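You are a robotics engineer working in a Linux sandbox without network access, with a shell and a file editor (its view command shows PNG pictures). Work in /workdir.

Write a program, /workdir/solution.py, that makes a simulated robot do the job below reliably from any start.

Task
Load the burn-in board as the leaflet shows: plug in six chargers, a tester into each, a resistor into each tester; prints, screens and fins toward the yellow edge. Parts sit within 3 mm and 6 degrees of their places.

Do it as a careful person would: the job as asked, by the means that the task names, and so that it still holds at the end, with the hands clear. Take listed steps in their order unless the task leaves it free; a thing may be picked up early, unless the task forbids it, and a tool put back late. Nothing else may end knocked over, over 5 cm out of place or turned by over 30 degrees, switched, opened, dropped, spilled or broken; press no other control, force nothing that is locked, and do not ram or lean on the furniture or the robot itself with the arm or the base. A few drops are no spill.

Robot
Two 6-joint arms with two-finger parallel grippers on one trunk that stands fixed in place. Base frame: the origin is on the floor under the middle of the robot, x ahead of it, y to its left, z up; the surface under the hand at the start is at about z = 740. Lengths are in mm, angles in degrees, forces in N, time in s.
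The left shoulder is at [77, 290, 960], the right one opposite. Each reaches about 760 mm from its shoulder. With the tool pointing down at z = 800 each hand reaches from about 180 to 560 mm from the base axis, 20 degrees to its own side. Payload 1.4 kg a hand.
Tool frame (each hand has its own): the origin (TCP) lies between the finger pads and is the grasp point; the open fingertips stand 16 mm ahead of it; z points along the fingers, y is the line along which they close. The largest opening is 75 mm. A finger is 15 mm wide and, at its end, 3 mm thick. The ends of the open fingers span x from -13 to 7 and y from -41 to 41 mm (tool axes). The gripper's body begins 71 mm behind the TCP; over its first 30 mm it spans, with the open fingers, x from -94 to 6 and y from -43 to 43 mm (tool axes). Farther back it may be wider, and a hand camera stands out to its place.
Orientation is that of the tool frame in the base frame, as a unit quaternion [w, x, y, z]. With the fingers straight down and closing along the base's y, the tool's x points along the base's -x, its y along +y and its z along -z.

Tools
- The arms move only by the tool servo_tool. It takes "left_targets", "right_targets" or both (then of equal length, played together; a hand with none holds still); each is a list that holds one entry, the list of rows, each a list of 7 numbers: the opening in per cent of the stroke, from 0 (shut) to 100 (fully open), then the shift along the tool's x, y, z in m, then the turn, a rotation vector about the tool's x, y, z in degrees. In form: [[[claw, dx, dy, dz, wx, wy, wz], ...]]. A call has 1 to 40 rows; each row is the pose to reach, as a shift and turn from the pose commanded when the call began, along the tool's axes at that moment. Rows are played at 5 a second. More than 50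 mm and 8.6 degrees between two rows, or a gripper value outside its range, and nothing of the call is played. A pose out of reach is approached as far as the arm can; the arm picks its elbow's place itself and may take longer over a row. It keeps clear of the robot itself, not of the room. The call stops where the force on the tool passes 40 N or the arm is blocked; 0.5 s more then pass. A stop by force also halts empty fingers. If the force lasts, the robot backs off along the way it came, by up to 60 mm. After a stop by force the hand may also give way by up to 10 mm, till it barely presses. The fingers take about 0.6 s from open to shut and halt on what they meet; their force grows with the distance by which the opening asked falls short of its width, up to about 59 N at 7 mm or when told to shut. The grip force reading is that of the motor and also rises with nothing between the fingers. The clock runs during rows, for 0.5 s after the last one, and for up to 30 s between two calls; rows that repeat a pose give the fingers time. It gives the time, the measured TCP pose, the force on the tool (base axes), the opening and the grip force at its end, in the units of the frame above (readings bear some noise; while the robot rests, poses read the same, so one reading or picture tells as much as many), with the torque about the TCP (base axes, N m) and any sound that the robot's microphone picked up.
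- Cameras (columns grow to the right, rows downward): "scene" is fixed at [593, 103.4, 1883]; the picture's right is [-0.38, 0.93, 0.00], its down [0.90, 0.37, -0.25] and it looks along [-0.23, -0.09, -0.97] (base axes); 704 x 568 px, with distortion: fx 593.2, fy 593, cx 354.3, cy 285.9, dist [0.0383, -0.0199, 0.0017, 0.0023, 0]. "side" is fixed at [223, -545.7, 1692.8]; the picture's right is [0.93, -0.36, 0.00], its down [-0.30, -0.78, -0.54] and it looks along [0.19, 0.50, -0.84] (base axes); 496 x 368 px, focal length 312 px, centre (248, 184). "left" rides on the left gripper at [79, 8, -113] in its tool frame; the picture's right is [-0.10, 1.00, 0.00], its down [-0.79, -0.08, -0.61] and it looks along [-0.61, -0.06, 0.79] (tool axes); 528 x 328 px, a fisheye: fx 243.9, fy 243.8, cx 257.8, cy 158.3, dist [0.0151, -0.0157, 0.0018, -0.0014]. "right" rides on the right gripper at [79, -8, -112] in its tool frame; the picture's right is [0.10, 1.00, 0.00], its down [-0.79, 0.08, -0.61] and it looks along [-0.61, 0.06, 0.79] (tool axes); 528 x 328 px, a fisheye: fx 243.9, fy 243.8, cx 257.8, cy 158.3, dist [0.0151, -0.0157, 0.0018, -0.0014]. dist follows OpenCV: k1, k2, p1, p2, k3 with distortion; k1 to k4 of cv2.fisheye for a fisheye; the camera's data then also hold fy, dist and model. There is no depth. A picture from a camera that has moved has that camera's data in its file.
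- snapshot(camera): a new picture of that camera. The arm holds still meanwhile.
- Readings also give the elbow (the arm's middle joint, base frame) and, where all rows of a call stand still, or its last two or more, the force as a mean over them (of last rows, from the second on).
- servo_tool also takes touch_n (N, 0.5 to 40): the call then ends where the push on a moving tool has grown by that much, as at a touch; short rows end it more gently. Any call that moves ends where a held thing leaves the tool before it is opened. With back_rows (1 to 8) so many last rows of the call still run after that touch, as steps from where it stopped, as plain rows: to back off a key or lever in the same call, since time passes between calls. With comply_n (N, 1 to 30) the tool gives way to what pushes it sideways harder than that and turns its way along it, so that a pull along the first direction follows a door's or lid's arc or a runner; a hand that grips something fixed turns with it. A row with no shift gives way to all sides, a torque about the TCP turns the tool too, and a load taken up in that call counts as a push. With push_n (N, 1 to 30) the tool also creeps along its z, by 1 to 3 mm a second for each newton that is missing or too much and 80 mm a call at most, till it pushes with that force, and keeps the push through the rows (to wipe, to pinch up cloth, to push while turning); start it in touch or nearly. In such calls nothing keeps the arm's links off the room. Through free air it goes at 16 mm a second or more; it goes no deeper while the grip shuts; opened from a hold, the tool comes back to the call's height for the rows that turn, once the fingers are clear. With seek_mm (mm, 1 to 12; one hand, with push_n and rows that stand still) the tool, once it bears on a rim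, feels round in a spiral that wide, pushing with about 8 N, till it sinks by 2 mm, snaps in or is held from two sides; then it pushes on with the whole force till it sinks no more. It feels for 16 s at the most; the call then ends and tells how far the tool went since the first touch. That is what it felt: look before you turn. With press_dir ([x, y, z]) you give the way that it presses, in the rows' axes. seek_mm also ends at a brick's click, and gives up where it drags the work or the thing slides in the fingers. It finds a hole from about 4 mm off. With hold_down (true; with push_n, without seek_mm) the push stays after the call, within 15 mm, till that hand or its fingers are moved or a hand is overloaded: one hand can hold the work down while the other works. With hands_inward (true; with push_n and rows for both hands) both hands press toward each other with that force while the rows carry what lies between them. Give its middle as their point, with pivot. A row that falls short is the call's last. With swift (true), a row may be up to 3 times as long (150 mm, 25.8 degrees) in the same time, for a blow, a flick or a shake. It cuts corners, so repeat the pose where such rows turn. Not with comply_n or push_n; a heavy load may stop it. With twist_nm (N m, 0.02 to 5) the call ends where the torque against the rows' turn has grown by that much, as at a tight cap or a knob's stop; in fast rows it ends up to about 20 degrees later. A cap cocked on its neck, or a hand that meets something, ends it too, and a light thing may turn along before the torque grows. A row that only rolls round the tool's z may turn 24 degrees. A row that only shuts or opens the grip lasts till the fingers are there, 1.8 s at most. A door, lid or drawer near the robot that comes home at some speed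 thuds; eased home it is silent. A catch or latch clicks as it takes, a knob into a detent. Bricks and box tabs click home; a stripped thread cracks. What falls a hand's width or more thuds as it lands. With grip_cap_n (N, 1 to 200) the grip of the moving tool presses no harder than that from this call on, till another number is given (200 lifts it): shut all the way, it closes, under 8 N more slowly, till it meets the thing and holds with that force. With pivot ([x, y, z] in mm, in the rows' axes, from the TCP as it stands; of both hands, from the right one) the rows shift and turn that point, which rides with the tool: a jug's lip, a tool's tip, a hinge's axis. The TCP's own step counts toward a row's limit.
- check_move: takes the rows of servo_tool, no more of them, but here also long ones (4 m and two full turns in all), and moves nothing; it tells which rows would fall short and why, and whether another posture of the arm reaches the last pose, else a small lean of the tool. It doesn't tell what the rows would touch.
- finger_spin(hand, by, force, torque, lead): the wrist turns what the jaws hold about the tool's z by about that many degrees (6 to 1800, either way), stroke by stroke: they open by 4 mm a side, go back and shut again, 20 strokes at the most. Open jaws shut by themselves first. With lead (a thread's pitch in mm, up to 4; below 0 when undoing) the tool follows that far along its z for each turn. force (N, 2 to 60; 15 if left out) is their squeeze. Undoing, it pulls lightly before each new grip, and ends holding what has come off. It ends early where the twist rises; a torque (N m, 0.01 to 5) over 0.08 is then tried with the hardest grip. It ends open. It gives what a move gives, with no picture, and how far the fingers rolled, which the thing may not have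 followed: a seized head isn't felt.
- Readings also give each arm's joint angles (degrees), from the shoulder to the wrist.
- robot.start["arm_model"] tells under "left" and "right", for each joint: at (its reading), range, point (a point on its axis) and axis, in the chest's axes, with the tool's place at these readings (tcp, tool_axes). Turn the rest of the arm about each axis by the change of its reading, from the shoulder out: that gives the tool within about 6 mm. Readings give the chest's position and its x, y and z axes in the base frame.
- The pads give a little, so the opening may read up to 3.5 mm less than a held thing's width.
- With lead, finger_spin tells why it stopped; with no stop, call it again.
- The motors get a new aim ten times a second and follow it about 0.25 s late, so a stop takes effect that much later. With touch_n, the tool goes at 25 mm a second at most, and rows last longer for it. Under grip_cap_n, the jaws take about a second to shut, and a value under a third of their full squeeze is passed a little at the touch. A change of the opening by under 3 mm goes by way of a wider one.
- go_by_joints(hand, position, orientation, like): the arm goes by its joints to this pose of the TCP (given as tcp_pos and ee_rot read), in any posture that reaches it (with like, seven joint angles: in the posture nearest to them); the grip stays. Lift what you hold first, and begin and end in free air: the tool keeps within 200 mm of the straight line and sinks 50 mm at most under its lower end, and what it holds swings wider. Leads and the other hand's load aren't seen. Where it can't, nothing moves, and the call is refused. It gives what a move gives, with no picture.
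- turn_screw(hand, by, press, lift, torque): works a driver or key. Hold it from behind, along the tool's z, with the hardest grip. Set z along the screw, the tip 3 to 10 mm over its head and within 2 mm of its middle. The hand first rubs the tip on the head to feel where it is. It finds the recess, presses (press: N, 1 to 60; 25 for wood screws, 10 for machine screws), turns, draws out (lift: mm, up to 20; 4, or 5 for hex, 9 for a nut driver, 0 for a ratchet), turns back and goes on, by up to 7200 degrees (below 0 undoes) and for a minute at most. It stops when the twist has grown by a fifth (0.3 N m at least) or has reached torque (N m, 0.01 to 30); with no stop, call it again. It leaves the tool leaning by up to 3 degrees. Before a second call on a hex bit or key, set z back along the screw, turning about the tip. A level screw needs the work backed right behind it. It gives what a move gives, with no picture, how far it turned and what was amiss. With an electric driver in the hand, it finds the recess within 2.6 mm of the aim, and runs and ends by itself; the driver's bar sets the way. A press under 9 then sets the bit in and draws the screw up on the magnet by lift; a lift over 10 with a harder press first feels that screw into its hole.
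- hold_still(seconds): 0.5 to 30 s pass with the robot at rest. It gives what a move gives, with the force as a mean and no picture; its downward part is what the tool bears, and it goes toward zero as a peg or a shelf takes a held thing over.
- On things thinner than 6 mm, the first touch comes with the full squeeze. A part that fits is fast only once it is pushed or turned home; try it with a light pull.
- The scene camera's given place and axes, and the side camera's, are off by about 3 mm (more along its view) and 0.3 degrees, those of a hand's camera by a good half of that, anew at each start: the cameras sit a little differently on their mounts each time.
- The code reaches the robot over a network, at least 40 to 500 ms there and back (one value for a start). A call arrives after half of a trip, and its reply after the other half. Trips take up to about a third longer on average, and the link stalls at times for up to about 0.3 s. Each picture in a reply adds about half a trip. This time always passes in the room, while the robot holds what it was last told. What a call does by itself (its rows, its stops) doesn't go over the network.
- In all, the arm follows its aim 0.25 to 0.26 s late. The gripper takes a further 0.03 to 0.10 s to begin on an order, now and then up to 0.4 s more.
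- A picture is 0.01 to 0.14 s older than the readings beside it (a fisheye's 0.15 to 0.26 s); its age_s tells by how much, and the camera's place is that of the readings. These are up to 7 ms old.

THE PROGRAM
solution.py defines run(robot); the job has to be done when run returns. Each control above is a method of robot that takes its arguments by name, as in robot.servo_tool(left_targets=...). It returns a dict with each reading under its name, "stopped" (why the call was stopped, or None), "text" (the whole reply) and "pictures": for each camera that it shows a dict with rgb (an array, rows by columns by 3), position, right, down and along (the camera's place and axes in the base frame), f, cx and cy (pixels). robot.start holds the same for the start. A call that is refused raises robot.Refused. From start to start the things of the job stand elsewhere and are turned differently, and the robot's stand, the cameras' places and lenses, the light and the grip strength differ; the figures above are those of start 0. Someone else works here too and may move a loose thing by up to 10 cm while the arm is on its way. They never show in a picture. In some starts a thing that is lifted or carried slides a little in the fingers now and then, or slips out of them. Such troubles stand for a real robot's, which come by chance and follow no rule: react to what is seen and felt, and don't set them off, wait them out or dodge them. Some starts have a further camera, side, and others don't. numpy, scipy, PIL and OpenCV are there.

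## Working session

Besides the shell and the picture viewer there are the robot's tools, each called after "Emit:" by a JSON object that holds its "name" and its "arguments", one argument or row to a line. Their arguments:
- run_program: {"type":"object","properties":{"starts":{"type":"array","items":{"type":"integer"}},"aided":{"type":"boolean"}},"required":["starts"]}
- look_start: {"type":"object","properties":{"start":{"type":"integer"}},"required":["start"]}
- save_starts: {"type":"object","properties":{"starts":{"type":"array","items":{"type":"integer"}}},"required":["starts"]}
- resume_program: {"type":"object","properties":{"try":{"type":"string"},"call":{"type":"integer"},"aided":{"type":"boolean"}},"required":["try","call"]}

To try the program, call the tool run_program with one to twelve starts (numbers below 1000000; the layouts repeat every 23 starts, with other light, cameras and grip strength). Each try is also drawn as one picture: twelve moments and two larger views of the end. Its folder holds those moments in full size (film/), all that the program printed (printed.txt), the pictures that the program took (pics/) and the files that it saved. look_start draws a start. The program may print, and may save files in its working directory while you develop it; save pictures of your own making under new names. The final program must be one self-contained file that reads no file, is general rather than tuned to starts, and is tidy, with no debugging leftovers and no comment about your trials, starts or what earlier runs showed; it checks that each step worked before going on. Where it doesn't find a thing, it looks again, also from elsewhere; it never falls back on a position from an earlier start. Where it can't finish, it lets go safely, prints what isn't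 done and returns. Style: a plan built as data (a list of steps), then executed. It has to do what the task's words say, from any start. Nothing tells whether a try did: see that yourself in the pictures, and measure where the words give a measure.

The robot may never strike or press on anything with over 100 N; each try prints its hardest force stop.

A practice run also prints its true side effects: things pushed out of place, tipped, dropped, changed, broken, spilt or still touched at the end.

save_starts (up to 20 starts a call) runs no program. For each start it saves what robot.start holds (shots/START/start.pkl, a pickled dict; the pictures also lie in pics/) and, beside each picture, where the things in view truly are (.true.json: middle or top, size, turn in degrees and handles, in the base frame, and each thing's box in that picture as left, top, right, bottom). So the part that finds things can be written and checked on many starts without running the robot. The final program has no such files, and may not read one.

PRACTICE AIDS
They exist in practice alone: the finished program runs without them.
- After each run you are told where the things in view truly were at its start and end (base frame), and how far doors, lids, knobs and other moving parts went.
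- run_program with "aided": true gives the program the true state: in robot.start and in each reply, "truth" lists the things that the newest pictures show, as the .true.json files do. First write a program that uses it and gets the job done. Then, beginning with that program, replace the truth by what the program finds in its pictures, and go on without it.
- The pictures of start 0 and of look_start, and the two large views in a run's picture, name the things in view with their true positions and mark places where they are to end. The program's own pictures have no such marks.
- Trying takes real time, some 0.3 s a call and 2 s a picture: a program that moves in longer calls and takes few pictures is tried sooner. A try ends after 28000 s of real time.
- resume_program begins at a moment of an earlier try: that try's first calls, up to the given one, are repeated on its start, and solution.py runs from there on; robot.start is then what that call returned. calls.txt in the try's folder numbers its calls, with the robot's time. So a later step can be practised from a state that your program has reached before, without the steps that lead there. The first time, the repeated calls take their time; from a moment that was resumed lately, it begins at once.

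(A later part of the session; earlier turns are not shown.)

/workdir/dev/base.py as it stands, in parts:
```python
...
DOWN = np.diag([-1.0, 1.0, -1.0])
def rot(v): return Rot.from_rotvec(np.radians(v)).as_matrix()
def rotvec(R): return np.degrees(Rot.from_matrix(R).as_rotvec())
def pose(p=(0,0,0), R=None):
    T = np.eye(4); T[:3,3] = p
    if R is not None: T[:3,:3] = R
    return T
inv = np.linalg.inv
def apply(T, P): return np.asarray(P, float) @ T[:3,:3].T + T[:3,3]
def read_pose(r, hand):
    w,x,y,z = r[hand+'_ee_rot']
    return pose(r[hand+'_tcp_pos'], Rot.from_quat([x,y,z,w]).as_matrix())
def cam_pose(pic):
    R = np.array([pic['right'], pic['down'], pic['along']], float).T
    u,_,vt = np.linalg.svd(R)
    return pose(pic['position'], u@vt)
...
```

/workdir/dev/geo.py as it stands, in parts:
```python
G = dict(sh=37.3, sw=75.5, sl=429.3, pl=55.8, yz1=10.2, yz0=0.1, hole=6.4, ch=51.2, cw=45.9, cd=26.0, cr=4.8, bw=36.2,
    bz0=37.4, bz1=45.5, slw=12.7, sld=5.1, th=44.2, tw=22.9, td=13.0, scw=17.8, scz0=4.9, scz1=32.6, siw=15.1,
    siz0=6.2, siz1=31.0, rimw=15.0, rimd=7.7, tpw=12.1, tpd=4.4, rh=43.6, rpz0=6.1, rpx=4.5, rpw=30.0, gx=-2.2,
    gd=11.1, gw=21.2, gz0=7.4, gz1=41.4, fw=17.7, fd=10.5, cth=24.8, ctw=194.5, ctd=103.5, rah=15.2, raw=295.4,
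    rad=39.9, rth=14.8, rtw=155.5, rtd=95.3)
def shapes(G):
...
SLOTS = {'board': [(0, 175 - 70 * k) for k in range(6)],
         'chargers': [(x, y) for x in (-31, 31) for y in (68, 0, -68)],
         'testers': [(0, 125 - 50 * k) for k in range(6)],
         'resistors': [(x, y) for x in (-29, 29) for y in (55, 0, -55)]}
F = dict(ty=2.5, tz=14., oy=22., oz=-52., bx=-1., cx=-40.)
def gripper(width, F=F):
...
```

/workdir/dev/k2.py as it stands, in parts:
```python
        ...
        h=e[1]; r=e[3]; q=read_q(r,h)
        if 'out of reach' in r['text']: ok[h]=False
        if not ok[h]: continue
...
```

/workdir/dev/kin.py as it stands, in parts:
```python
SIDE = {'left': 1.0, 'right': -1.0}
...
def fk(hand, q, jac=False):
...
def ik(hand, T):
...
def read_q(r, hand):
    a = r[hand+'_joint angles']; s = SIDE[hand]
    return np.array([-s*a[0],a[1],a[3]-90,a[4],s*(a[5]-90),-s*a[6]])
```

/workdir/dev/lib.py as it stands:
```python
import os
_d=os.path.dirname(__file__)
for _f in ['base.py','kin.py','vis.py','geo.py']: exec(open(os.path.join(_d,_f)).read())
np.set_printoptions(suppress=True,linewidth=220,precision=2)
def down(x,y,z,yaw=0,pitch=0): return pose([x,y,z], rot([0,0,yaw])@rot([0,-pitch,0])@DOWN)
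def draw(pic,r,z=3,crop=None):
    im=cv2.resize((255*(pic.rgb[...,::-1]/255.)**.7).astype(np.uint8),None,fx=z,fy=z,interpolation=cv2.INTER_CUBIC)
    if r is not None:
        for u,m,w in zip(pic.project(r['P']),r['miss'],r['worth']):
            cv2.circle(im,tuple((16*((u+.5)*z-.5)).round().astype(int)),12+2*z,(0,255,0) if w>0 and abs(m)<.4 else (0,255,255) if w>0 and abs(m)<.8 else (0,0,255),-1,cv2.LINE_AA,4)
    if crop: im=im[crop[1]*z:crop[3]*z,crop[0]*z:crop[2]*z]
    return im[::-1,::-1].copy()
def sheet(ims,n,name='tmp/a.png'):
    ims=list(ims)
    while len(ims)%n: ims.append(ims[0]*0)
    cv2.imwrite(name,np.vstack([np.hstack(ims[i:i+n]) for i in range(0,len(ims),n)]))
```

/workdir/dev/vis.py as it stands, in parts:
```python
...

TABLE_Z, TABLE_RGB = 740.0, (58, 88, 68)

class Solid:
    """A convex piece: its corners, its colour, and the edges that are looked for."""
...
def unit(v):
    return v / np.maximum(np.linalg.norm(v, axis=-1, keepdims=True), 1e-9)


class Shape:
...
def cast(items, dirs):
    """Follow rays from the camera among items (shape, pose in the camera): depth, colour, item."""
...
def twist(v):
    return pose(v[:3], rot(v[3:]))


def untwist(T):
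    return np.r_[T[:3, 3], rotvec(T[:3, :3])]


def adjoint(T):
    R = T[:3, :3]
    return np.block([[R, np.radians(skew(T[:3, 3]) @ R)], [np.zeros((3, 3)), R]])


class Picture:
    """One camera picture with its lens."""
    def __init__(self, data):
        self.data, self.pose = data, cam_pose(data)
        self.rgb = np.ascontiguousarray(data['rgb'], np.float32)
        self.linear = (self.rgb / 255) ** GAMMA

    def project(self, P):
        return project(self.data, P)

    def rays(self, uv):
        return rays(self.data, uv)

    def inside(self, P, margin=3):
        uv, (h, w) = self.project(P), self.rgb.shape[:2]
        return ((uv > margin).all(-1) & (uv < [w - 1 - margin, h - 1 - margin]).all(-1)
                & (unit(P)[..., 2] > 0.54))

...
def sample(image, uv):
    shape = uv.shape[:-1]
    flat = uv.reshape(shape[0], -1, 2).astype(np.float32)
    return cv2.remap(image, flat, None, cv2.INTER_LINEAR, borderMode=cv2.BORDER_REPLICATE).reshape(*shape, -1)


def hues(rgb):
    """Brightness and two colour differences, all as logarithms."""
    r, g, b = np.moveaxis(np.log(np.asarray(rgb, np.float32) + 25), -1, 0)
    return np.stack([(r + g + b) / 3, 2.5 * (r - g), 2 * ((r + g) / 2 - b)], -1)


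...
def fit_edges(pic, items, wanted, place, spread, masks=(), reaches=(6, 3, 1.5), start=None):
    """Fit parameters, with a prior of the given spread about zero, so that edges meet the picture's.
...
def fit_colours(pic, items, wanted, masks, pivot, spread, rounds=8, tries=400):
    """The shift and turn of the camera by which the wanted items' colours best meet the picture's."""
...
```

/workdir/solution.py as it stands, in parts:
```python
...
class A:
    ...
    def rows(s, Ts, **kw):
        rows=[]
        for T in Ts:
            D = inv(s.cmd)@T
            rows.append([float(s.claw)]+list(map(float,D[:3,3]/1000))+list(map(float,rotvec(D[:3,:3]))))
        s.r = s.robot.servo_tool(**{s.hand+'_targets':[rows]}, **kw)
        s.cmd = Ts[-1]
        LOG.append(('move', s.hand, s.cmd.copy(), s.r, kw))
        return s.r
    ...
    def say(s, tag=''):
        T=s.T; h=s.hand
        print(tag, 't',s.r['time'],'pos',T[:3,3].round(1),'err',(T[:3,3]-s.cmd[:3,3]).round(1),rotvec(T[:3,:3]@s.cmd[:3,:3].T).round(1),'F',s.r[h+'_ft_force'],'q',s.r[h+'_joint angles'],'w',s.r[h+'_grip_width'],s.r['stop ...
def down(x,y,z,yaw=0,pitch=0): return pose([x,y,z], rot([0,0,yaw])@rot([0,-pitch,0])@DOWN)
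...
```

View /workdir/tmp/a.png

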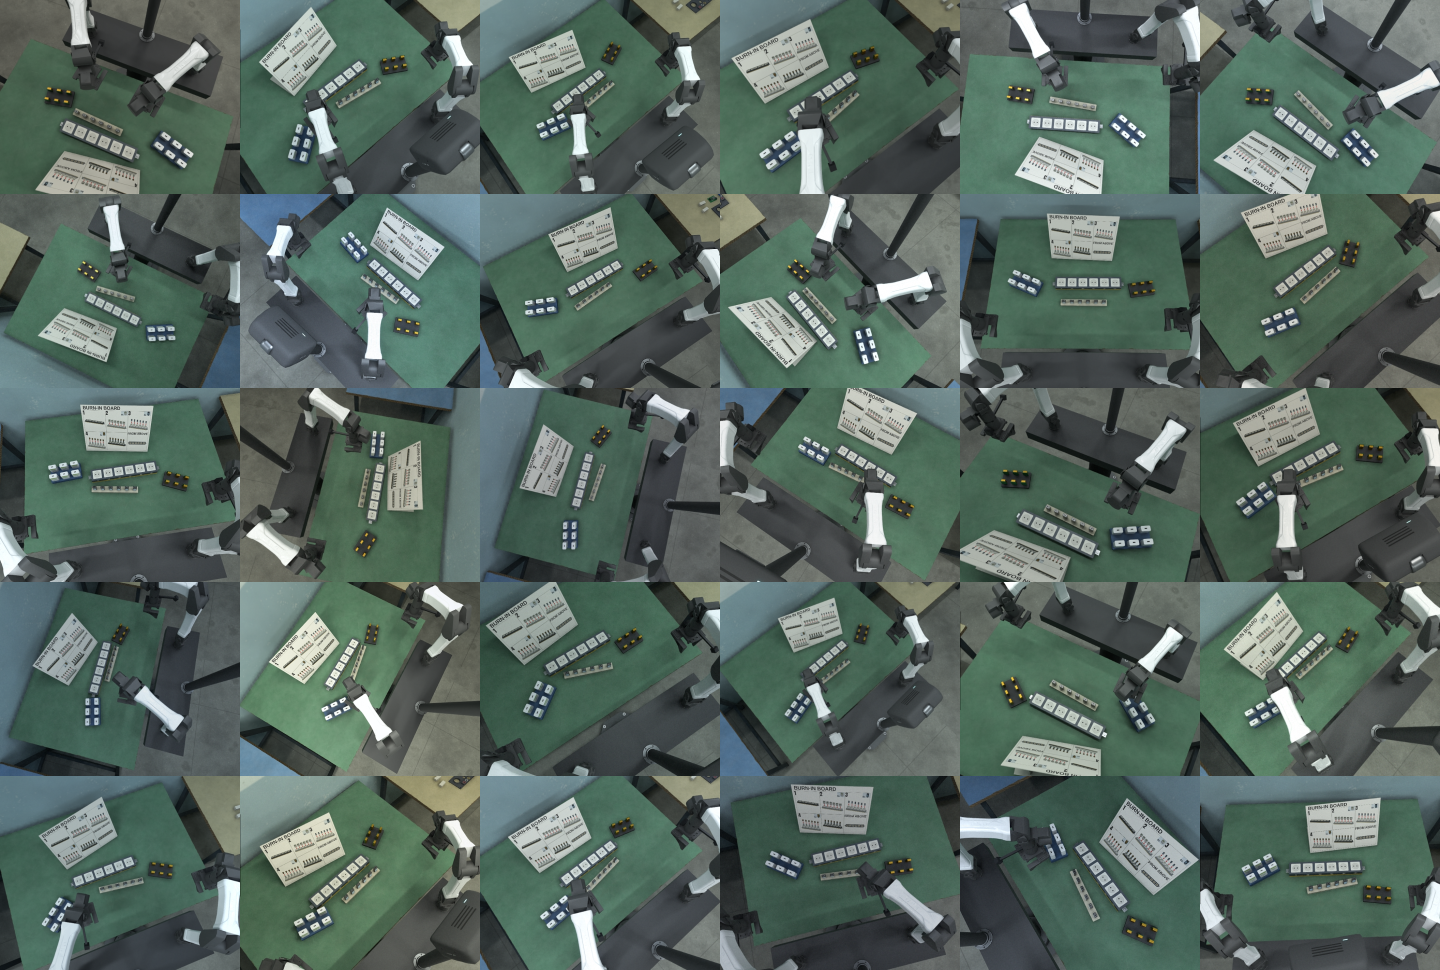

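```bash
cd /workdir && python3 - <<'E'
import re
s=open('dev/vis.py').read()
s=s.replace("740.0, (58, 88, 68)","740.0, (62, 90, 72)")
s=s.replace("""        self.rgb = np.ascontiguousarray(data['rgb'], np.float32)
""","""        rgb = np.asarray(data['rgb'], np.float32)
        mat = rgb[(rgb[..., 1] > 1.22 * rgb[..., 0]) & (rgb[..., 1] > 1.07 * rgb[..., 2]) & (rgb[..., 1] > 55)]
        gain = TABLE_RGB / np.median(mat, 0) if len(mat) > 2000 else 1
        self.rgb = np.ascontiguousarray(rgb * gain, np.float32)
""")
s+='''

def find_on_table(pic, items):
    """Where on the table a group of items (shape, pose in the group) stands, and how badly it matches."""
    cell, to_camera = 4.0, inv(pic.pose)

    def plane(xs, ys):
        return apply(to_camera, np.stack(np.meshgrid(xs, ys, [TABLE_Z + 35], indexing='ij'), -1)[:, :, 0])

    xs, ys = np.arange(240, 860, cell), np.arange(-680, 680, cell)
    seen, shown = hues(sample(pic.rgb, pic.project(plane(xs, ys)))), pic.inside(plane(xs, ys))
    n = int(items[0][0].radius / cell) + 6
    patch, costs = cell * np.arange(-n, n + 1), {}
    x, y, yaw = 520, 0, 0
    for turns in (range(-72, 73, 4), range(-4, 5)):
        found = []
        for turn in turns:
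            T = to_camera @ pose([x, y, TABLE_Z], rot([0, 0, yaw + turn]))
            _, rgb, who = cast([(shape, T @ local) for shape, local in items], unit(plane(x + patch, y + patch)).reshape(-1, 3))
            near = cv2.dilate((who >= 0).reshape(len(patch), -1).astype(np.uint8), np.ones((5, 5), np.uint8))
            rgb = (rgb / 8).round().reshape(*near.shape, 3) * 8
            total = weight = 0
            for colour in np.unique(rgb[near > 0], axis=0):
                if tuple(colour) not in costs:
                    gap = ((seen - hues(colour)) ** 2).sum(2)
                    costs[tuple(colour)] = np.where(shown, np.minimum(gap / 0.4, 1), 0.6).astype(np.float32)
                kernel = (near * (rgb == colour).all(2)).astype(np.float32)
                total = total + cv2.filter2D(costs[tuple(colour)], -1, kernel) / kernel.sum() ** 0.5
                weight += kernel.sum() ** 0.5
            i, j = np.unravel_index(total.argmin(), total.shape)
            found.append((total[i, j] / weight, xs[i], ys[j], yaw + turn))
        cost, x, y, yaw = min(found)
    return pose([x, y, TABLE_Z], rot([0, 0, yaw])), cost
'''
open('dev/vis.py','w').write(s)
s=open('dev/geo.py').read()
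s=s[:s.index("F = dict")]+'''def gripper(width):
    """The fingers and the rail that they ride on, in the tool's frame."""
    grey = (42, 43, 43)
    pieces = [([(4, 0, 15.5), (-3, 0, 15), (-7, 0, 11), (-23, 0, -11), (8, 0, -11), (6, 2.5, 13.7), (6, 7.8, -11)],
               [(1, 0), (2, 3), (5, 6)]),
              ([(-23, 0, -11), (8, 0, -11), (6, 7.8, -11), (6, 29, -58), (-62, 0, -68), (12, 0, -68), (-62, 20, -68)], [])]
    solids = [Solid([(x, y, z) for x in (-60, 10) for y in (-45, 45) for z in (-60, -90)], grey)]
    for side in (-1, 1):
        for corners, lines in pieces:
            c = (np.array(corners, float) + [0, width / 2, 0]) * [1, side, 1]
            edges = [np.r_[c[a] + t * (c[b] - c[a]), unit(c[b] - c[a]), 1, 0, 0, 1, 0, 0, 0, 1, 1, 1, 1]
                     for a, b in lines for t in np.linspace(0.1, 0.9, int(np.linalg.norm(c[b] - c[a]) / 1.5))]
            solids.append(Solid(c, grey, edges))
    return Shape(solids)
'''
open('dev/geo.py','w').write(s)
E
cat > dev/f4.py <<'E'
from lib import *
import json,time
SH=shapes(G); TOP={'testers':G['rah'],'chargers':G['cth'],'resistors':G['rth']}
NM={'testers':'usb tester','chargers':'new charger','resistors':'load resistor'}
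for s in range(0,23):
    r=pickle.load(open(f'shots/{s}/start.pkl','rb')); pic=Picture(r['pictures']['scene']); tr=json.load(open(f'shots/{s}/pics/000_scene.true.json'))['things']
    o=[]; t=time.time()
    for k in SLOTS:
        items=[(SH[k],np.eye(4))]+([(SH[k[:-1]],pose([*p,TOP[k]])) for p in SLOTS[k]] if k in TOP else [])
        T,c=find_on_table(pic,items); e=''
        if k in TOP:
            P=np.array([(T@i[1])[:2,3] for i in items[1:]]); Q=np.array([x['centre'][:2] for x in tr if x['name']==NM[k]])
            if len(Q): e='e%.0f'%np.linalg.norm(P[None]-Q[:,None],axis=2).min(1).max()
        o.append(f'{k[:2]} {T[0,3]:.0f},{T[1,3]:4.0f},{rotvec(T[:3,:3])[2]:3.0f} c{c:.2f} {e:4}')
    for h in SIDE:
        pic=Picture(r['pictures'][h]); X=inv(read_pose(r,h))@pic.pose
        def place(x):
            T=inv(X@twist(x)); return [(T,-adjoint(inv(T)))]
        f=fit_edges(pic,[(gripper(75),inv(X))],[0],place,[1.5,1.5,2.5,.2,.2,.2],(),(6,4,2))
        o.append(f"{f['x'][:3].round(1)} {f['good'][0]}/{f['count'][0]}")
    print(s,*o,'%.1f'%(time.time()-t))
E
python3 dev/f4.py
```

```text
0 bo 592, -28,  1 c0.34      ch 488, 352,-15 c0.44 e1   te 504, -76, -2 c0.41 e2   re 628,-676,-25 c0.56 e386 [ 0.3  2.1 -4. ] 70/76 [-0.   3.   0.6] 45/76 6.5
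1 bo 600, -32,  0 c0.39      ch 440, 328, 40 c0.43 e10  te 476,-104, -8 c0.36 e11  re 476,-388,-29 c0.49 e11  [-1.1  1.8  2.7] 66/76 [-0.5  2.  -0.2] 64/76 7.2
2 bo 592, -32,  0 c0.35      ch 500, 248,-16 c0.37 e3   te 488,-104,  2 c0.45 e4   re 672,-396, 24 c0.49 e4   [-1.3  1.1 -1.4] 54/76 [-0.1 -1.8 -6.3] 68/76 8.0
3 bo 596, -40,  0 c0.40      ch 464, 296,  2 c0.40 e12  te 484, -56,  8 c0.47 e13  re 836, 528, 67 c0.57 e935 [ 1.2 -0.9 -1. ] 65/76 [ 0.9  3.2 -1.7] 69/76 7.5
4 bo 592, -80,  0 c0.31      ch 600, 304,-37 c0.34 e3   te 464, -36, -6 c0.39 e4   re 436,-320, -4 c0.58 e52  [0.3 0.2 1.2] 65/76 [-0.7  2.  -7. ] 67/76 5.9
5 bo 592, -40,  0 c0.28      ch 480, 260,-11 c0.39 e10  te 464, -76, -9 c0.38 e7   re 856, 268,  4 c0.58 e697 [-0.4  1.3 -0.4] 65/76 [-0.4  1.6 -2.8] 69/76 5.9
6 bo 588, -36,  0 c0.30      ch 588, 344, 29 c0.34 e8   te 480, -72,  9 c0.39 e9   re 416,-324, -8 c0.52 e9   [-1.5  1.5 -2.6] 68/76 [ 0.4  0.4 -0.7] 55/76 5.1
7 bo 588, -36,  0 c0.29      ch 588, 332, -7 c0.37 e8   te 496,   4,  6 c0.41 e6   re 428,-292, 34 c0.49 e8   [-0.2  1.6  0.4] 68/76 [-0.7  0.8 -1.5] 62/76 6.2
8 bo 588, -24,  0 c0.29      ch 596, 384,-24 c0.36 e8   te 484,  48,  5 c0.37 e6   re 456,-368,  4 c0.50 e7   [-2.1  1.6 -1.5] 68/76 [ 1.3  1.2 -3.6] 54/76 7.2
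9 bo 588, -36,  0 c0.30      ch 440, 308,-27 c0.43 e7   te 500, -72,  2 c0.40 e6   re 452,-344,  8 c0.52 e11  [ 0.1 -0.4 -2.9] 66/76 [ 1.1 -1.  -3.6] 60/76 7.1
10 bo 588, -28,  0 c0.33      ch 584, 380,-23 c0.33 e3   te 456,   0, -1 c0.42 e6   re 552,-376,  8 c0.49 e3   [-1.2  0.3 -0.2] 68/76 [ 0.6  2.2 -4.6] 66/76 7.4
11 bo 584,  20,  0 c0.31      ch 436, 316,-18 c0.36 e5   te 464,   4,  3 c0.40 e4   re 504,-260, 35 c0.47 e5   [-0.5  1.3 -0.7] 65/76 [ 2.1  3.6 -4.4] 68/76 6.4
12 bo 592, -32,  0 c0.33      ch 644, 344,  3 c0.32 e6   te 484,  44,-10 c0.33 e5   re 408,-564, -2 c0.57 e227 [-1.3  0.6  0.2] 65/76 [ 1.5  0.7 -2.3] 69/76 6.7
13 bo 584, -28,  0 c0.29      ch 532, 336,  5 c0.39 e6   te 496, -16,  0 c0.40 e6   re 576,-400,-24 c0.47 e7   [-0.2  0.5 -2. ] 64/76 [ 2.2  2.  -2.2] 68/76 6.8
14 bo 592, -36,  0 c0.29      ch 576, 376, 14 c0.33 e6   te 480, -48, -4 c0.40 e6   re 284, 592,  3 c0.54 e996 [ 1.5  2.1 -0.8] 70/76 [2.2 1.8 2.1] 68/76 6.3
15 bo 592, -24,  0 c0.32      ch 488, 312,  4 c0.34 e8   te 480,  80,  6 c0.46 e7   re 480,-348,  5 c0.48 e5   [-0.5  0.1 -4.3] 52/76 [-1.1  2.4 -1.6] 66/76 7.2
16 bo 592, -40,  0 c0.32      ch 456, 312, 28 c0.40 e8   te 500,  -8, -2 c0.46 e7   re 416,-388, 21 c0.44 e12  [-0.4  2.3 -0.8] 54/76 [-1.1 -0.4 -2.5] 69/76 5.5
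17 bo 596, -36,  0 c0.37      ch 540, 304,  9 c0.34 e10  te 484,-112, -7 c0.44 e55  re 460,-392,-37 c0.48 e8   [-0.2  1.7 -3.2] 64/76 [ 0.3  1.4 -1.9] 70/76 7.3
18 bo 592, -28,  0 c0.33      ch 556, 308, 17 c0.37 e2   te 516, -84,  0 c0.41 e3   re 508,-344,-14 c0.51 e4   [-0.2  0.1 -4. ] 59/76 [ 0.6  0.8 -2. ] 67/76 9.0
19 bo 596, -40,  0 c0.32      ch 456, 280,-36 c0.48 e9   te 492,-100, 10 c0.43 e9   re 512,-364, 18 c0.48 e13  [ 0.3  1.7 -2. ] 59/76 [-0.4  3.  -4.1] 68/76 8.7
20 bo 644,  16,  0 c0.32      ch 508, 348, 37 c0.33 e4   te 512,  20,-21 c0.36 e5   re 540,-296,  0 c0.48 e6   [ 2.2  0.6 -0.1] 70/76 [ 1.2 -0.8 -3.3] 65/76 6.7
21 bo 580, -32,  0 c0.38      ch 428, 352, 15 c0.39 e8   te 464, -20, -3 c0.42 e8   re 552,-400, 33 c0.49 e10  [ 0.9  0.9 -2.1] 63/76 [ 0.1  2.2 -1.9] 69/76 5.8
22 bo 592, -28,  0 c0.33      ch 776,-660,-54 c0.56 e1045 te 472, -48, -3 c0.40 e3   re 612,-356,-36 c0.49 e6   [ 2.1  1.3 -0.7] 69/76 [ 0.8  2.  -2.7] 70/76 4.9
```

```bash
cd /workdir && cat > dev/f5.py <<'E'
from lib import *
import json,time
SH=shapes(G); TOP={'testers':G['rah'],'chargers':G['cth'],'resistors':G['rth']}
ims=[]
for s in (1,6,10,13,18):
    r=pickle.load(open(f'shots/{s}/start.pkl','rb')); pic=Picture(r['pictures']['scene'])
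    for k in ('resistors','testers','chargers'):
        items=[(SH[k],np.eye(4))]+([(SH[k[:-1]],pose([*p,TOP[k]])) for p in SLOTS[k]] if k in TOP else [])
        T,c=find_on_table(pic,items)
        u,v=pic.project(apply(inv(pic.pose)@T,[0,0,20])).astype(int)
        g=np.stack(np.meshgrid(np.arange(u-55,u+55,.5),np.arange(v-50,v+50,.5)),-1)
        rgb=cast([(a,inv(pic.pose)@T@b) for a,b in items],pic.rays(g))[1].reshape(200,220,3)
        ims+=[np.clip(x[...,::-1]*1.4,0,255).astype(np.uint8) for x in (sample(pic.rgb,g),rgb)]
        if k=='resistors':
            a=sample(pic.rgb,g).reshape(-1,3); print(np.median(a[np.argsort(a[:,2]-a[:,0])[:300]],0))
sheet(ims,6)
E
python3 dev/f5.py
```

```text
[152.45 126.59  40.7 ]
[213.86 201.39 100.63]
[132.54 108.9   34.68]
[183.13 152.65  54.45]
[124.78 102.12  39.19]
```

View /workdir/tmp/a.png

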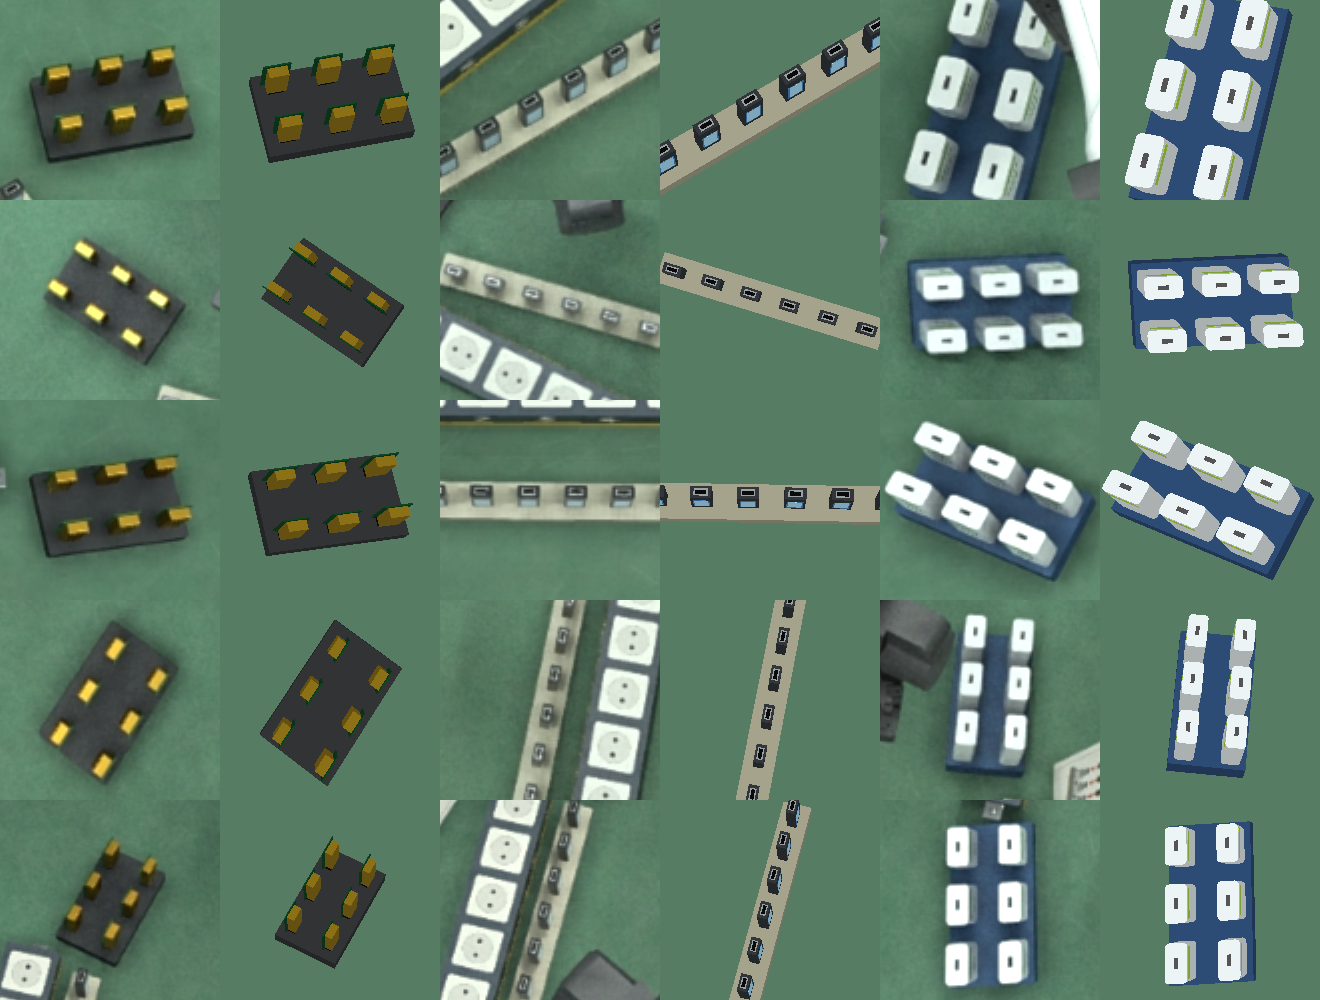

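```bash
cd /workdir && python3 - <<'E'
s=open('dev/vis.py').read()
s=s.replace("""                    gap = ((seen - hues(colour)) ** 2).sum(2)
                    costs[tuple(colour)] = np.where(shown, np.minimum(gap / 0.4, 1), 0.6).astype(np.float32)""",
"""                    gap = ((seen - hues(colour)) ** 2).sum(2) / (1 + (hues(colour)[1:] ** 2).sum())
                    costs[tuple(colour)] = np.where(shown, np.minimum(gap / 0.35, 1), 0.8).astype(np.float32)""")
s=s.replace("for turns in (range(-72, 73, 4), range(-4, 5)):","for turns in (range(-72, 73, 6), range(-4, 5)):")
open('dev/vis.py','w').write(s)
s=open('dev/geo.py').read()
s=s.replace("[(4, 0, 15.5), (-3, 0, 15), (-7, 0, 11), (-23, 0, -11), (8, 0, -11), (6, 2.5, 13.7), (6, 7.8, -11)]","[(4, 0, 17), (-4, 0, 16.3), (-8.6, 0, 11), (-24.5, 0, -11), (8, 0, -11), (6, 2.7, 15), (6, 8.2, -11)]").replace("[(-23, 0, -11), (8, 0, -11), (6, 7.8, -11),","[(-24.5, 0, -11), (8, 0, -11), (6, 8.2, -11),")
open('dev/geo.py','w').write(s)
E
python3 dev/f4.py
```

```text
0 bo 592, -28,  1 c0.34      ch 488, 352,-15 c0.32 e1   te 504, -76, -2 c0.40 e2   re 456,-336, 13 c0.40 e2   [ 0.3  1.  -2.4] 74/80 [-0.   1.7  2.5] 46/80 4.3
1 bo 600, -32,  0 c0.40      ch 440, 324, 39 c0.36 e9   te 476,-104, -8 c0.35 e11  re 476,-388,-29 c0.37 e11  [-1.2  0.6  4.2] 70/80 [-0.5  1.   1.1] 72/80 6.0
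2 bo 592, -32,  0 c0.35      ch 500, 248,-15 c0.30 e3   te 488,-104,  2 c0.44 e4   re 672,-396, 23 c0.39 e4   [-1.3 -0.   0.2] 56/80 [-0.1 -3.  -4.6] 71/80 6.3
3 bo 596, -40,  0 c0.41      ch 464, 296,  1 c0.32 e13  te 484, -56,  8 c0.46 e13  re 660,-380,-16 c0.38 e15  [ 1.1 -2.1  0.6] 69/80 [ 0.9  2.  -0. ] 73/80 5.7
4 bo 592, -80,  0 c0.31      ch 600, 304,-37 c0.24 e3   te 464, -36, -6 c0.39 e4   re 428,-372, -5 c0.44 e4   [ 0.3 -1.   2.9] 67/80 [-0.7  0.8 -5.4] 74/80 5.3
5 bo 592, -40,  0 c0.28      ch 480, 260,-11 c0.27 e10  te 464, -76, -9 c0.38 e7   re 592,-392, 32 c0.38 e13  [-0.4  0.1  1.3] 75/80 [-0.4  0.4 -1. ] 75/80 5.2
6 bo 588, -36,  0 c0.31      ch 588, 344, 29 c0.27 e8   te 480, -72,  9 c0.38 e9   re 420,-272, -4 c0.60 e43  [-1.5  0.4 -1.1] 71/80 [ 0.4 -0.6  0.5] 62/80 4.5
7 bo 588, -36,  0 c0.29      ch 588, 332, -7 c0.31 e8   te 496,   4,  6 c0.39 e6   re 432,-292, 32 c0.39 e5   [-0.2  0.4  2.1] 71/80 [-0.7 -0.4  0.1] 62/80 5.2
8 bo 588, -24,  0 c0.30      ch 596, 384,-23 c0.30 e7   te 484,  48,  5 c0.36 e6   re 456,-368,  4 c0.39 e7   [-2.1  0.4  0.1] 74/80 [ 1.4  0.1 -2.1] 61/80 5.7
9 bo 588, -36,  0 c0.30      ch 440, 308,-27 c0.30 e7   te 500, -72,  2 c0.39 e6   re 452,-344,  8 c0.42 e11  [ 0.1 -1.6 -1.3] 68/80 [ 1.1 -2.3 -1.8] 64/80 5.6
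10 bo 588, -28,  0 c0.33      ch 584, 380,-23 c0.27 e3   te 456,   0, -1 c0.41 e6   re 552,-380,  8 c0.38 e4   [-1.2 -0.9  1.4] 75/80 [ 0.6  0.9 -2.8] 74/80 5.8
11 bo 584,  20,  0 c0.32      ch 436, 316,-18 c0.27 e5   te 464,   4,  3 c0.38 e4   re 504,-264, 35 c0.38 e2   [-0.5  0.   1. ] 67/80 [ 2.1  2.4 -2.7] 73/80 5.4
12 bo 592, -32,  0 c0.34      ch 644, 344,  3 c0.26 e6   te 484,  44,-10 c0.32 e5   re 480,-352,-25 c0.37 e6   [-1.3 -0.6  1.8] 67/80 [ 1.5 -0.6 -0.5] 68/80 6.1
13 bo 584, -28,  0 c0.29      ch 532, 336,  6 c0.29 e5   te 496, -16,  0 c0.39 e6   re 576,-400,-24 c0.36 e7   [-0.2 -0.7 -0.4] 67/80 [ 2.2  0.8 -0.6] 75/80 5.2
14 bo 592, -36,  0 c0.30      ch 576, 376, 14 c0.25 e6   te 480, -48, -4 c0.39 e6   re 544,-408,-24 c0.40 e5   [1.5 0.9 0.9] 74/80 [2.2 0.6 3.8] 70/80 5.8
15 bo 592, -24,  0 c0.33      ch 488, 312,  4 c0.26 e8   te 480,  80,  6 c0.44 e7   re 480,-348,  5 c0.37 e5   [-0.5 -1.  -2.7] 53/80 [-1.1  1.1  0.3] 69/80 5.6
16 bo 592, -40,  0 c0.33      ch 456, 312, 28 c0.29 e8   te 500,  -8, -2 c0.45 e7   re 416,-388, 21 c0.35 e12  [-0.4  1.3  0.6] 54/80 [-1.1 -1.6 -0.9] 73/80 5.2
17 bo 596, -36,  0 c0.37      ch 540, 304,  9 c0.27 e10  te 484,-112, -7 c0.43 e55  re 460,-392,-36 c0.38 e8   [-0.2  0.5 -1.6] 71/80 [ 0.3  0.2 -0.3] 78/80 6.3
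18 bo 592, -28,  0 c0.33      ch 556, 308, 17 c0.29 e2   te 516, -84,  0 c0.40 e3   re 508,-348,-14 c0.41 e6   [-0.2 -1.1 -2.4] 68/80 [ 0.6 -0.5 -0.2] 72/80 4.8
19 bo 596, -40,  0 c0.32      ch 460, 280,-35 c0.36 e11  te 492,-100, 10 c0.43 e9   re 512,-364, 17 c0.39 e13  [ 0.2  0.5 -0.4] 63/80 [-0.4  1.8 -2.4] 76/80 6.0
20 bo 644,  16,  0 c0.32      ch 508, 348, 37 c0.27 e4   te 512,  20,-21 c0.34 e5   re 540,-296,  0 c0.37 e6   [ 2.1 -0.6  1.6] 73/80 [ 1.2 -2.  -1.7] 76/80 6.5
21 bo 580, -32,  0 c0.38      ch 428, 352, 15 c0.31 e8   te 464, -20, -3 c0.41 e8   re 552,-400, 32 c0.40 e10  [ 0.9 -0.2 -0.5] 67/80 [ 0.1  1.  -0.2] 77/80 5.7
22 bo 592, -28,  0 c0.34      ch 404, 304,-36 c0.47 e8   te 472, -48, -3 c0.40 e3   re 612,-356,-36 c0.39 e6   [2.  0.1 1. ] 73/80 [ 0.8  0.8 -1. ] 78/80 4.6
```

```bash
cd /workdir && sed -i 's|-1, kernel) / kernel.sum() \*\* 0.5|-1, kernel) / kernel.sum() ** 0.3|; s|weight += kernel.sum() \*\* 0.5|weight += kernel.sum() ** 0.7|' dev/vis.py && python3 dev/f4.py | cut -c1-112 | awk '{print}' | grep -E "e[0-9]{2,}" | grep -vE "^(1|3|5|9|16|19|21) " ; cat > dev/arm.py <<'E'


class Trouble(Exception):
    """A step cannot go on as planned."""


class Kind:
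    def __init__(self, **kw): self.__dict__.update(kw)


KINDS = {'charger': Kind(tray='chargers', width=46, height=G['ch'], plug=19.5, opening=66, hold=(-3, 0, 36)),
         'tester': Kind(tray='testers', width=23, height=G['th'], plug=9.5, opening=46, hold=(-3, 0, 27)),
         'resistor': Kind(tray='resistors', width=30, height=G['rh'], plug=9.5, opening=50, hold=(1.5, 0, 27))}
TOPS = {'board': G['sh'], 'chargers': G['cth'], 'testers': G['rah'], 'resistors': G['rth']}
SHAPES = shapes(G)
PLAY = np.array([0.4, 0.4, 0.1, 0.7, 1.0, 2.0])
SLIDE = np.array([1.5, 0.3, 1.5, 0.7, 4.0, 0.7])


class Part:
    def __init__(self, kind, station, slot):
        self.kind, self.spec = kind, KINDS[kind]
        self.stand(station, slot)

    def stand(self, station, slot):
        self.station, self.slot, self.play = station, slot, np.zeros(6)
        self.seat = seat(self.kind, station, slot)

    @property
    def pose(self):
        return self.seat @ twist(self.play)


def seat(kind, station, slot):
    below = list(KINDS)[:list(KINDS).index(kind)] if station == 'board' else []
    return pose([*SLOTS[station][slot], TOPS[station] + sum(KINDS[k].height for k in below)])


class World:
    def __init__(self):
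        self.stations = {}
        self.parts = [Part(kind, spec.tray, slot) for kind, spec in KINDS.items() for slot in range(6)]

    def on(self, station):
        return [part for part in self.parts if part.station == station]

    def items(self, station, T=np.eye(4)):
        return [(SHAPES[station], T)] + [(SHAPES[part.kind], T @ part.pose) for part in self.on(station)]


class Calibration:
    """Learns from the hand's pictures how the arm's true pose differs from its readings (a Kalman filter)."""

    JOINTS, LOCAL, TOOL = slice(0, 42), slice(42, 48), slice(48, 54)
    STATIONS = {name: slice(54 + 6 * k, 60 + 6 * k) for k, name in enumerate(SLOTS)}
    LOCAL_SPREAD, STATION_SPREAD = np.array([0.3, 0.3, 0.4, 0.5, 0.5, 0.5]), np.array([6, 6, 0.5, 0.05, 0.05, 1.5])

    def __init__(self, hand):
        self.hand, self.middle = hand, np.array([-15 * SIDE[hand], 35, 0, 25, 0, 0])
        joints = np.outer([1.5, 3, 5, 5, 4, 6], [1] + [0.12] * 6).ravel()
        self.cov = np.diag(np.r_[joints, self.LOCAL_SPREAD, 2, 2, 2, 1, 1, 1, np.tile(self.STATION_SPREAD, 4)] ** 2)
        self.x, self.last = np.zeros(len(self.cov)), self.middle

    def terms(self, q):
        return np.r_[1, (q - self.middle) / 30]

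    def memory(self, q):
        return np.exp(-np.linalg.norm(q - self.last) / 40)

    def offsets(self, q):
        return self.x[self.JOINTS].reshape(6, 7) @ self.terms(q) + self.memory(q) * self.x[self.LOCAL]

    def tool(self, q):
        return fk(self.hand, q + self.offsets(q)) @ twist(self.x[self.TOOL])

    def joints(self, T):
        q = true = ik(self.hand, T @ inv(twist(self.x[self.TOOL])))
        for _ in range(0 if true is None else 4):
            q = true - self.offsets(q)
        return q

    def shift(self, station):
        return twist(self.x[self.STATIONS[station]])

    def slopes(self, q, station, frame):
        T, J = fk(self.hand, q + self.offsets(q), True)
        J = np.vstack([np.radians(T[:3, :3].T @ J[:3]), T[:3, :3].T @ J[3:]])
        H = np.zeros((6, len(self.x)))
        H[:, self.JOINTS], H[:, self.LOCAL], H[:, self.TOOL] = np.kron(J, self.terms(q)), J, np.eye(6)
        H[:, self.STATIONS[station]] = -adjoint(inv(self.tool(q)) @ frame)
        return H

    def doubt(self, q, station, frame):
        H = self.slopes(q, station, frame)
        return np.sqrt(np.diag(H @ self.cov @ H.T))

    def arrive(self, q):
        keep = np.ones(len(self.x))
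        keep[self.LOCAL] = kept = self.memory(q)
        self.x, self.cov, self.last = keep * self.x, np.outer(keep, keep) * self.cov, q
        self.cov[self.LOCAL, self.LOCAL] += np.diag(self.LOCAL_SPREAD ** 2) * (1.3 - kept ** 2)

    def learn(self, q, station, frame, seen):
        H = self.slopes(q, station, frame)
        gain = self.cov @ H.T @ inv(H @ self.cov @ H.T + np.diag([0.01] * 3 + [0.005] * 3))
        self.x = self.x + gain @ untwist(inv(self.tool(q)) @ frame @ seen)
        self.cov = self.cov - gain @ H @ self.cov
        self.cov = (self.cov + self.cov.T) / 2


def between(A, B, step, turn):
    """Poses along the straight way from A to B, the last being B."""
    v = untwist(inv(A) @ B)
    n = int(max(1, np.ceil(np.linalg.norm(v[:3]) / step), np.ceil(np.linalg.norm(v[3:]) / turn)))
    return [A @ twist(v * k / n) for k in range(1, n + 1)]


def up(height):
    return pose([0, 0, height])


class Arm:
    def __init__(self, robot, hand, world):
        self.robot, self.hand, self.world = robot, hand, world
        self.reply, self.command, self.opening = robot.start, None, 75.0
        self.mount = inv(read_pose(robot.start, hand)) @ cam_pose(robot.start['pictures'][hand])
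        self.calibration = Calibration(hand)
        self.held = self.grip = self.slide = None

    @property
    def q(self):
        q = ik(self.hand, read_pose(self.reply, self.hand))
        return read_q(self.reply, self.hand) if q is None else q

    @property
    def width(self):
        return self.reply[self.hand + '_grip_width']

    @property
    def force(self):
        return np.array(self.reply[self.hand + '_ft_force'])

    @property
    def tool(self):
        return self.calibration.tool(self.q)

    @property
    def load(self):
        """The held part's pose in the tool's frame."""
        return twist(self.slide) @ self.grip

    def frame(self, station):
        return self.world.stations[station] @ self.calibration.shift(station)

    def jump(self, T):
        x, y, z, w = Rot.from_matrix(T[:3, :3]).as_quat().tolist()
        self.reply = self.robot.go_by_joints(hand=self.hand, position=T[:3, 3].tolist(), orientation=[w, x, y, z])
        self.command = T

    def play(self, poses, **options):
        path = [self.command]
        for T in poses:
            path += between(path[-1], T, 45, 7.5)
        for first in range(1, len(path), 40):
            chunk = path[first:first + 40]
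            rows = [[self.opening / 0.75, *(untwist(inv(self.command) @ T) / [1000, 1000, 1000, 1, 1, 1]).tolist()] for T in chunk]
            self.reply = self.robot.servo_tool(**{self.hand + '_targets': [rows]}, **options)
            self.command = chunk[-1]
            if self.reply['stopped'] or 'out of reach' in self.reply['text']:
                self.command = read_pose(self.reply, self.hand)
                return False
        return True

    def friction(self, q):
        return np.array([0.35, 0.6 + 0.025 * max(q[1], 0), 1.0, 1.3, 1.2, 0.7])

    def move(self, *goals, step=35, **options):
        T, last, poses = self.tool, self.q, []
        for goal in goals:
            way = between(T, goal, step, 5)
            for T in way:
                q = self.calibration.joints(T)
                if q is None:
                    raise Trouble('a pose is out of reach')
                poses.append(fk(self.hand, q + self.friction(q) * np.clip((q - last) * len(way) / 0.3, -1, 1)))
                last = q
        return self.play(poses + poses[-1:], **options)

    def fingers(self, opening, **options):
        self.opening = opening
        self.play([self.command] * 2, **options)

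    def picture(self):
        return Picture(self.robot.snapshot(camera=self.hand)['pictures'][self.hand])

    def find_fingers(self):
        def place(x):
            T = inv(self.mount @ twist(x))
            return [(T, -adjoint(inv(T)))]

        fit = fit_edges(self.picture(), [(gripper(self.width), inv(self.mount))], [0], place, [1.5, 1.5, 2.5, 0.2, 0.2, 0.2], (), (6, 4, 2))
        if fit and fit['good'][0] > 0.5 * fit['count'][0]:
            self.mount = self.mount @ twist(fit['x'])
            return True
        return False

    def scene(self, station, tool):
        """All that the camera may see with the tool at this pose in the station: the gripper, its load, the station, the rest."""
        items = [(gripper(self.width), inv(self.mount))]
        if self.held:
            items.append((SHAPES[self.held.kind], inv(self.mount) @ self.load))
        T = inv(tool @ self.mount)
        items += self.world.items(station, T)
        for other in self.world.stations:
            if other != station:
                items += self.world.items(other, T @ inv(self.frame(station)) @ self.frame(other))
        return items

    def fit(self, pic, station, tool, reaches, loose=1.0):
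        parts, first = self.world.on(station), 2 if self.held else 1

        def place(x):
            blocks = x.reshape(-1, 6)
            T = inv(tool @ twist(blocks[0]))
            placed = []
            if self.held:
                M = np.zeros((6, len(x)))
                M[:, 6:12] = adjoint(inv(self.grip))
                placed.append((inv(self.mount) @ twist(blocks[1]) @ self.grip, M))
            for k, local in enumerate([np.eye(4)] + [part.seat @ twist(b) for part, b in zip(parts, blocks[2:])]):
                M = np.zeros((6, len(x)))
                M[:, :6] = -adjoint(inv(T @ local))
                M[:, 6 * k + 6:6 * k + 12] = np.eye(6) * (k > 0)
                placed.append((inv(self.mount) @ T @ local, M))
            return placed

        spread = np.concatenate([[8, 8, 8, 3, 3, 3], SLIDE] + [loose * PLAY] * len(parts))
        start = np.concatenate([np.zeros(6), self.slide if self.held else np.zeros(6)] + [part.play for part in parts])
        return fit_edges(pic, self.scene(station, tool), range(1, first + 1 + len(parts)), place, spread, [0], reaches, start)

    def look(self, station):
        pic, q, frame = self.picture(), self.q, self.frame(station)
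        self.calibration.arrive(q)
        doubt = self.calibration.doubt(q, station, frame)
        parts, first = self.world.on(station), 2 if self.held else 1
        for widen in (0, 1, 3)[int(doubt.max() > 3):]:
            tool = inv(frame) @ self.tool
            if widen:
                spread = np.repeat([doubt[:3].max() + 2 * widen, doubt[3:].max() + widen], 3).clip(0, [12] * 3 + [6] * 3)
                camera = tool @ self.mount @ fit_colours(pic, self.scene(station, tool), range(first, first + 1 + len(parts)), range(first), inv(self.mount)[:3, 3], spread)
                tool = camera @ inv(self.mount)
            fit = self.fit(pic, station, tool, (6, 3, 1.5))
            share = fit['good'][first - 1:].sum() / max(fit['count'][first - 1:].sum(), 40) if fit else 0
            TRACE('look', self, pic, station, tool, fit, widen, share)
            if share > 0.55:
                blocks = fit['x'].reshape(-1, 6)
                self.calibration.learn(q, station, frame, tool @ twist(blocks[0]))
                self.slide = blocks[1]
                for part, play in zip(parts, blocks[2:]):
                    part.play = play
                return fit
        raise Trouble(f'the {self.hand} camera does not find the {station}')
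E
cat > dev/exp.py <<'E'

import copy, time
np.set_printoptions(suppress=True,linewidth=220,precision=2)
LOG=[]; LOOKS=[]; QUIET=[0]
class Spy:
    def __init__(s, robot): s.r=robot; s.start=robot.start; s.Refused=robot.Refused; s.n=0
    def __getattr__(s, name):
        def f(**kw):
            r=getattr(s.r,name)(**kw); s.n+=1
            LOG.append((s.n,name,kw,{k:v for k,v in r.items() if k!='pictures'})); return r
        return f
def freeze(a):
    d={k:v for k,v in a.__dict__.items() if k not in('robot','world','calibration','held')}
    d['reply']={k:v for k,v in a.reply.items() if k!='pictures'}
    return copy.deepcopy(dict(d=d,cal=a.calibration.__dict__,held=a.world.parts.index(a.held) if a.held else None,stations=a.world.stations,
        parts=[{k:v for k,v in p.__dict__.items() if k!='spec'} for p in a.world.parts]))
def thaw(s,robot=None,world=None):
    a=Arm.__new__(Arm); s=copy.deepcopy(s); a.__dict__.update(s['d']); a.robot=robot
    a.calibration=Calibration(a.hand); a.calibration.__dict__.update(s['cal'])
    a.world=world or World(); a.world.stations=s['stations']
    for p,d in zip(a.world.parts,s['parts']): p.__dict__.update(d)
    a.held=None if s['held'] is None else a.world.parts[s['held']]
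    return a
def TRACE(what,*a):
    if what=='look':
        arm,pic,station,tool,fit,widen,share=a
        LOOKS.append(dict(n=arm.robot.n,state=freeze(arm),pic=pic.data,station=station,tool=tool,x=fit and fit['x'],share=share))
        if not QUIET[0] or share<.6: print(f'  #{arm.robot.n} look',arm.hand[0],station,'w',widen,'share %.2f'%share,fit and fit['x'][:6].round(1),*((fit['x'][6:12].round(1),fit['good'][0],fit['count'][0]) if fit and arm.held else ()))
    else: print(what,*a)
def checkpoint(name,arms,**extra):
    pickle.dump(dict(arms=[freeze(a) for a in arms],extra=extra),open(name+'.ck','wb')); print('CHECKPOINT',name,'call',arms[0].robot.n)
def restore(path,robot):
    d=pickle.load(open('/workdir/runs/'+path+'.ck','rb')); w=World(); arms=[thaw(s,robot,w) for s in d['arms']]
    for a in arms: a.reply=robot.start if a.hand+'_tcp_pos' in robot.start else a.reply
    return arms
def down(x,y,z,yaw=0,pitch=0): return pose([x,y,z], rot([0,0,yaw])@rot([0,-pitch,0])@DOWN)
def run(robot):
    try: main(Spy(robot))
    finally: pickle.dump((LOG,LOOKS), open('log.pkl','wb'))
def setup(robot):
    w=World(); L,R=Arm(robot,'left',w),Arm(robot,'right',w)
    for a in (L,R):
        a.jump(down(270,450*SIDE[a.hand],980,0,15)); print(a.find_fingers())
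    pic=Picture(robot.snapshot(camera='scene')['pictures']['scene'])
    for k in SLOTS:
        w.stations[k],c=find_on_table(pic,w.items(k)); print(k,untwist(w.stations[k]),c)
    return L,R
def grasp_pose(kind,pitch): return pose(KINDS[kind].hold,rot([0,-pitch,0])@DOWN)
def say(a,tag,goal=None):
    T=a.tool@(a.load if a.held else np.eye(4))
    print(f'#{a.robot.n}',tag,'' if goal is None else untwist(inv(goal)@T).round(1),'F',a.force,'lag',(ik(a.hand,a.command)-a.q).round(1),'w',a.width,a.reply['stopped'] or '')
def pick(a,part,pitch):
    st=part.station; g=lambda: a.frame(st)@part.pose@grasp_pose(part.kind,pitch)
    a.opening=part.spec.opening
    a.move(up(max(0,900-a.tool[2,3]))@a.tool,up(100)@g()); a.look(st)
    a.move(up(45)@g()); a.look(st); say(a,'above',g())
    a.move(up(35)@g(),g(),step=12); a.look(st); say(a,'at',g())
    for k in range(2):
        if np.linalg.norm(untwist(inv(g())@a.tool)[:3])>1.5:
            a.move(g()); a.look(st); say(a,'at',g())
    a.play([fk(a.hand,a.q)]); a.fingers(0); a.look(st); say(a,'shut',g()); print('play',part.play)
    a.grip=inv(a.tool)@a.frame(st)@part.pose; a.slide=np.zeros(6); a.held=part; S=part.seat; part.station=None
    a.move(up(30)@a.tool,step=8); a.look(st); say(a,'lifted',a.frame(st)@S)
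    a.move(up(40)@a.tool); a.look(st); say(a,'lifted',a.frame(st)@S)
E
cat > dev/e4.py <<'E'
def main(robot):
    L,R=setup(robot); w=L.world; a=L
    part=w.parts[2]; pick(L,part,35)
    checkpoint('c1',[L,R])
    S=seat('charger','board',1); g=lambda h: a.frame('board')@S@up(h)
    a.move(up(900-a.tool[2,3])@a.tool,g(90)@inv(a.load)); a.look('board'); say(a,'over',g(0))
    for h in (45,30,28,26):
        a.move(g(h)@inv(a.load)); a.look('board'); say(a,h,g(0))
    checkpoint('c2',[L,R])
    for h in (18,12,6,0,-6):
        a.move(g(h)@inv(a.load),step=4); a.look('board'); say(a,h,g(0))
E
cat > dev/mk.sh <<'E'
cd /workdir; cat dev/base.py dev/kin.py dev/vis.py dev/geo.py dev/arm.py dev/exp.py dev/$1.py > solution.py; python3 -c "import solution"
E
sed -i "s/'geo.py'\]/'geo.py','arm.py','exp.py']/" dev/lib.py; sh dev/mk.sh e4
```

```text
4 bo 592, -80,  0 c0.29      ch 600, 304,-37 c0.23 e3   te 464, -36, -6 c0.32 e4   re 468, 648,  0 c0.46 e1017 [
6 bo 588, -36,  0 c0.29      ch 588, 344, 29 c0.24 e8   te 480, -72,  9 c0.33 e9   re 420,-272, -4 c0.54 e43  [-
17 bo 596, -36,  0 c0.34      ch 540, 304,  9 c0.25 e10  te 492, -64, -8 c0.38 e12  re 460,-392,-36 c0.33 e8   [
```

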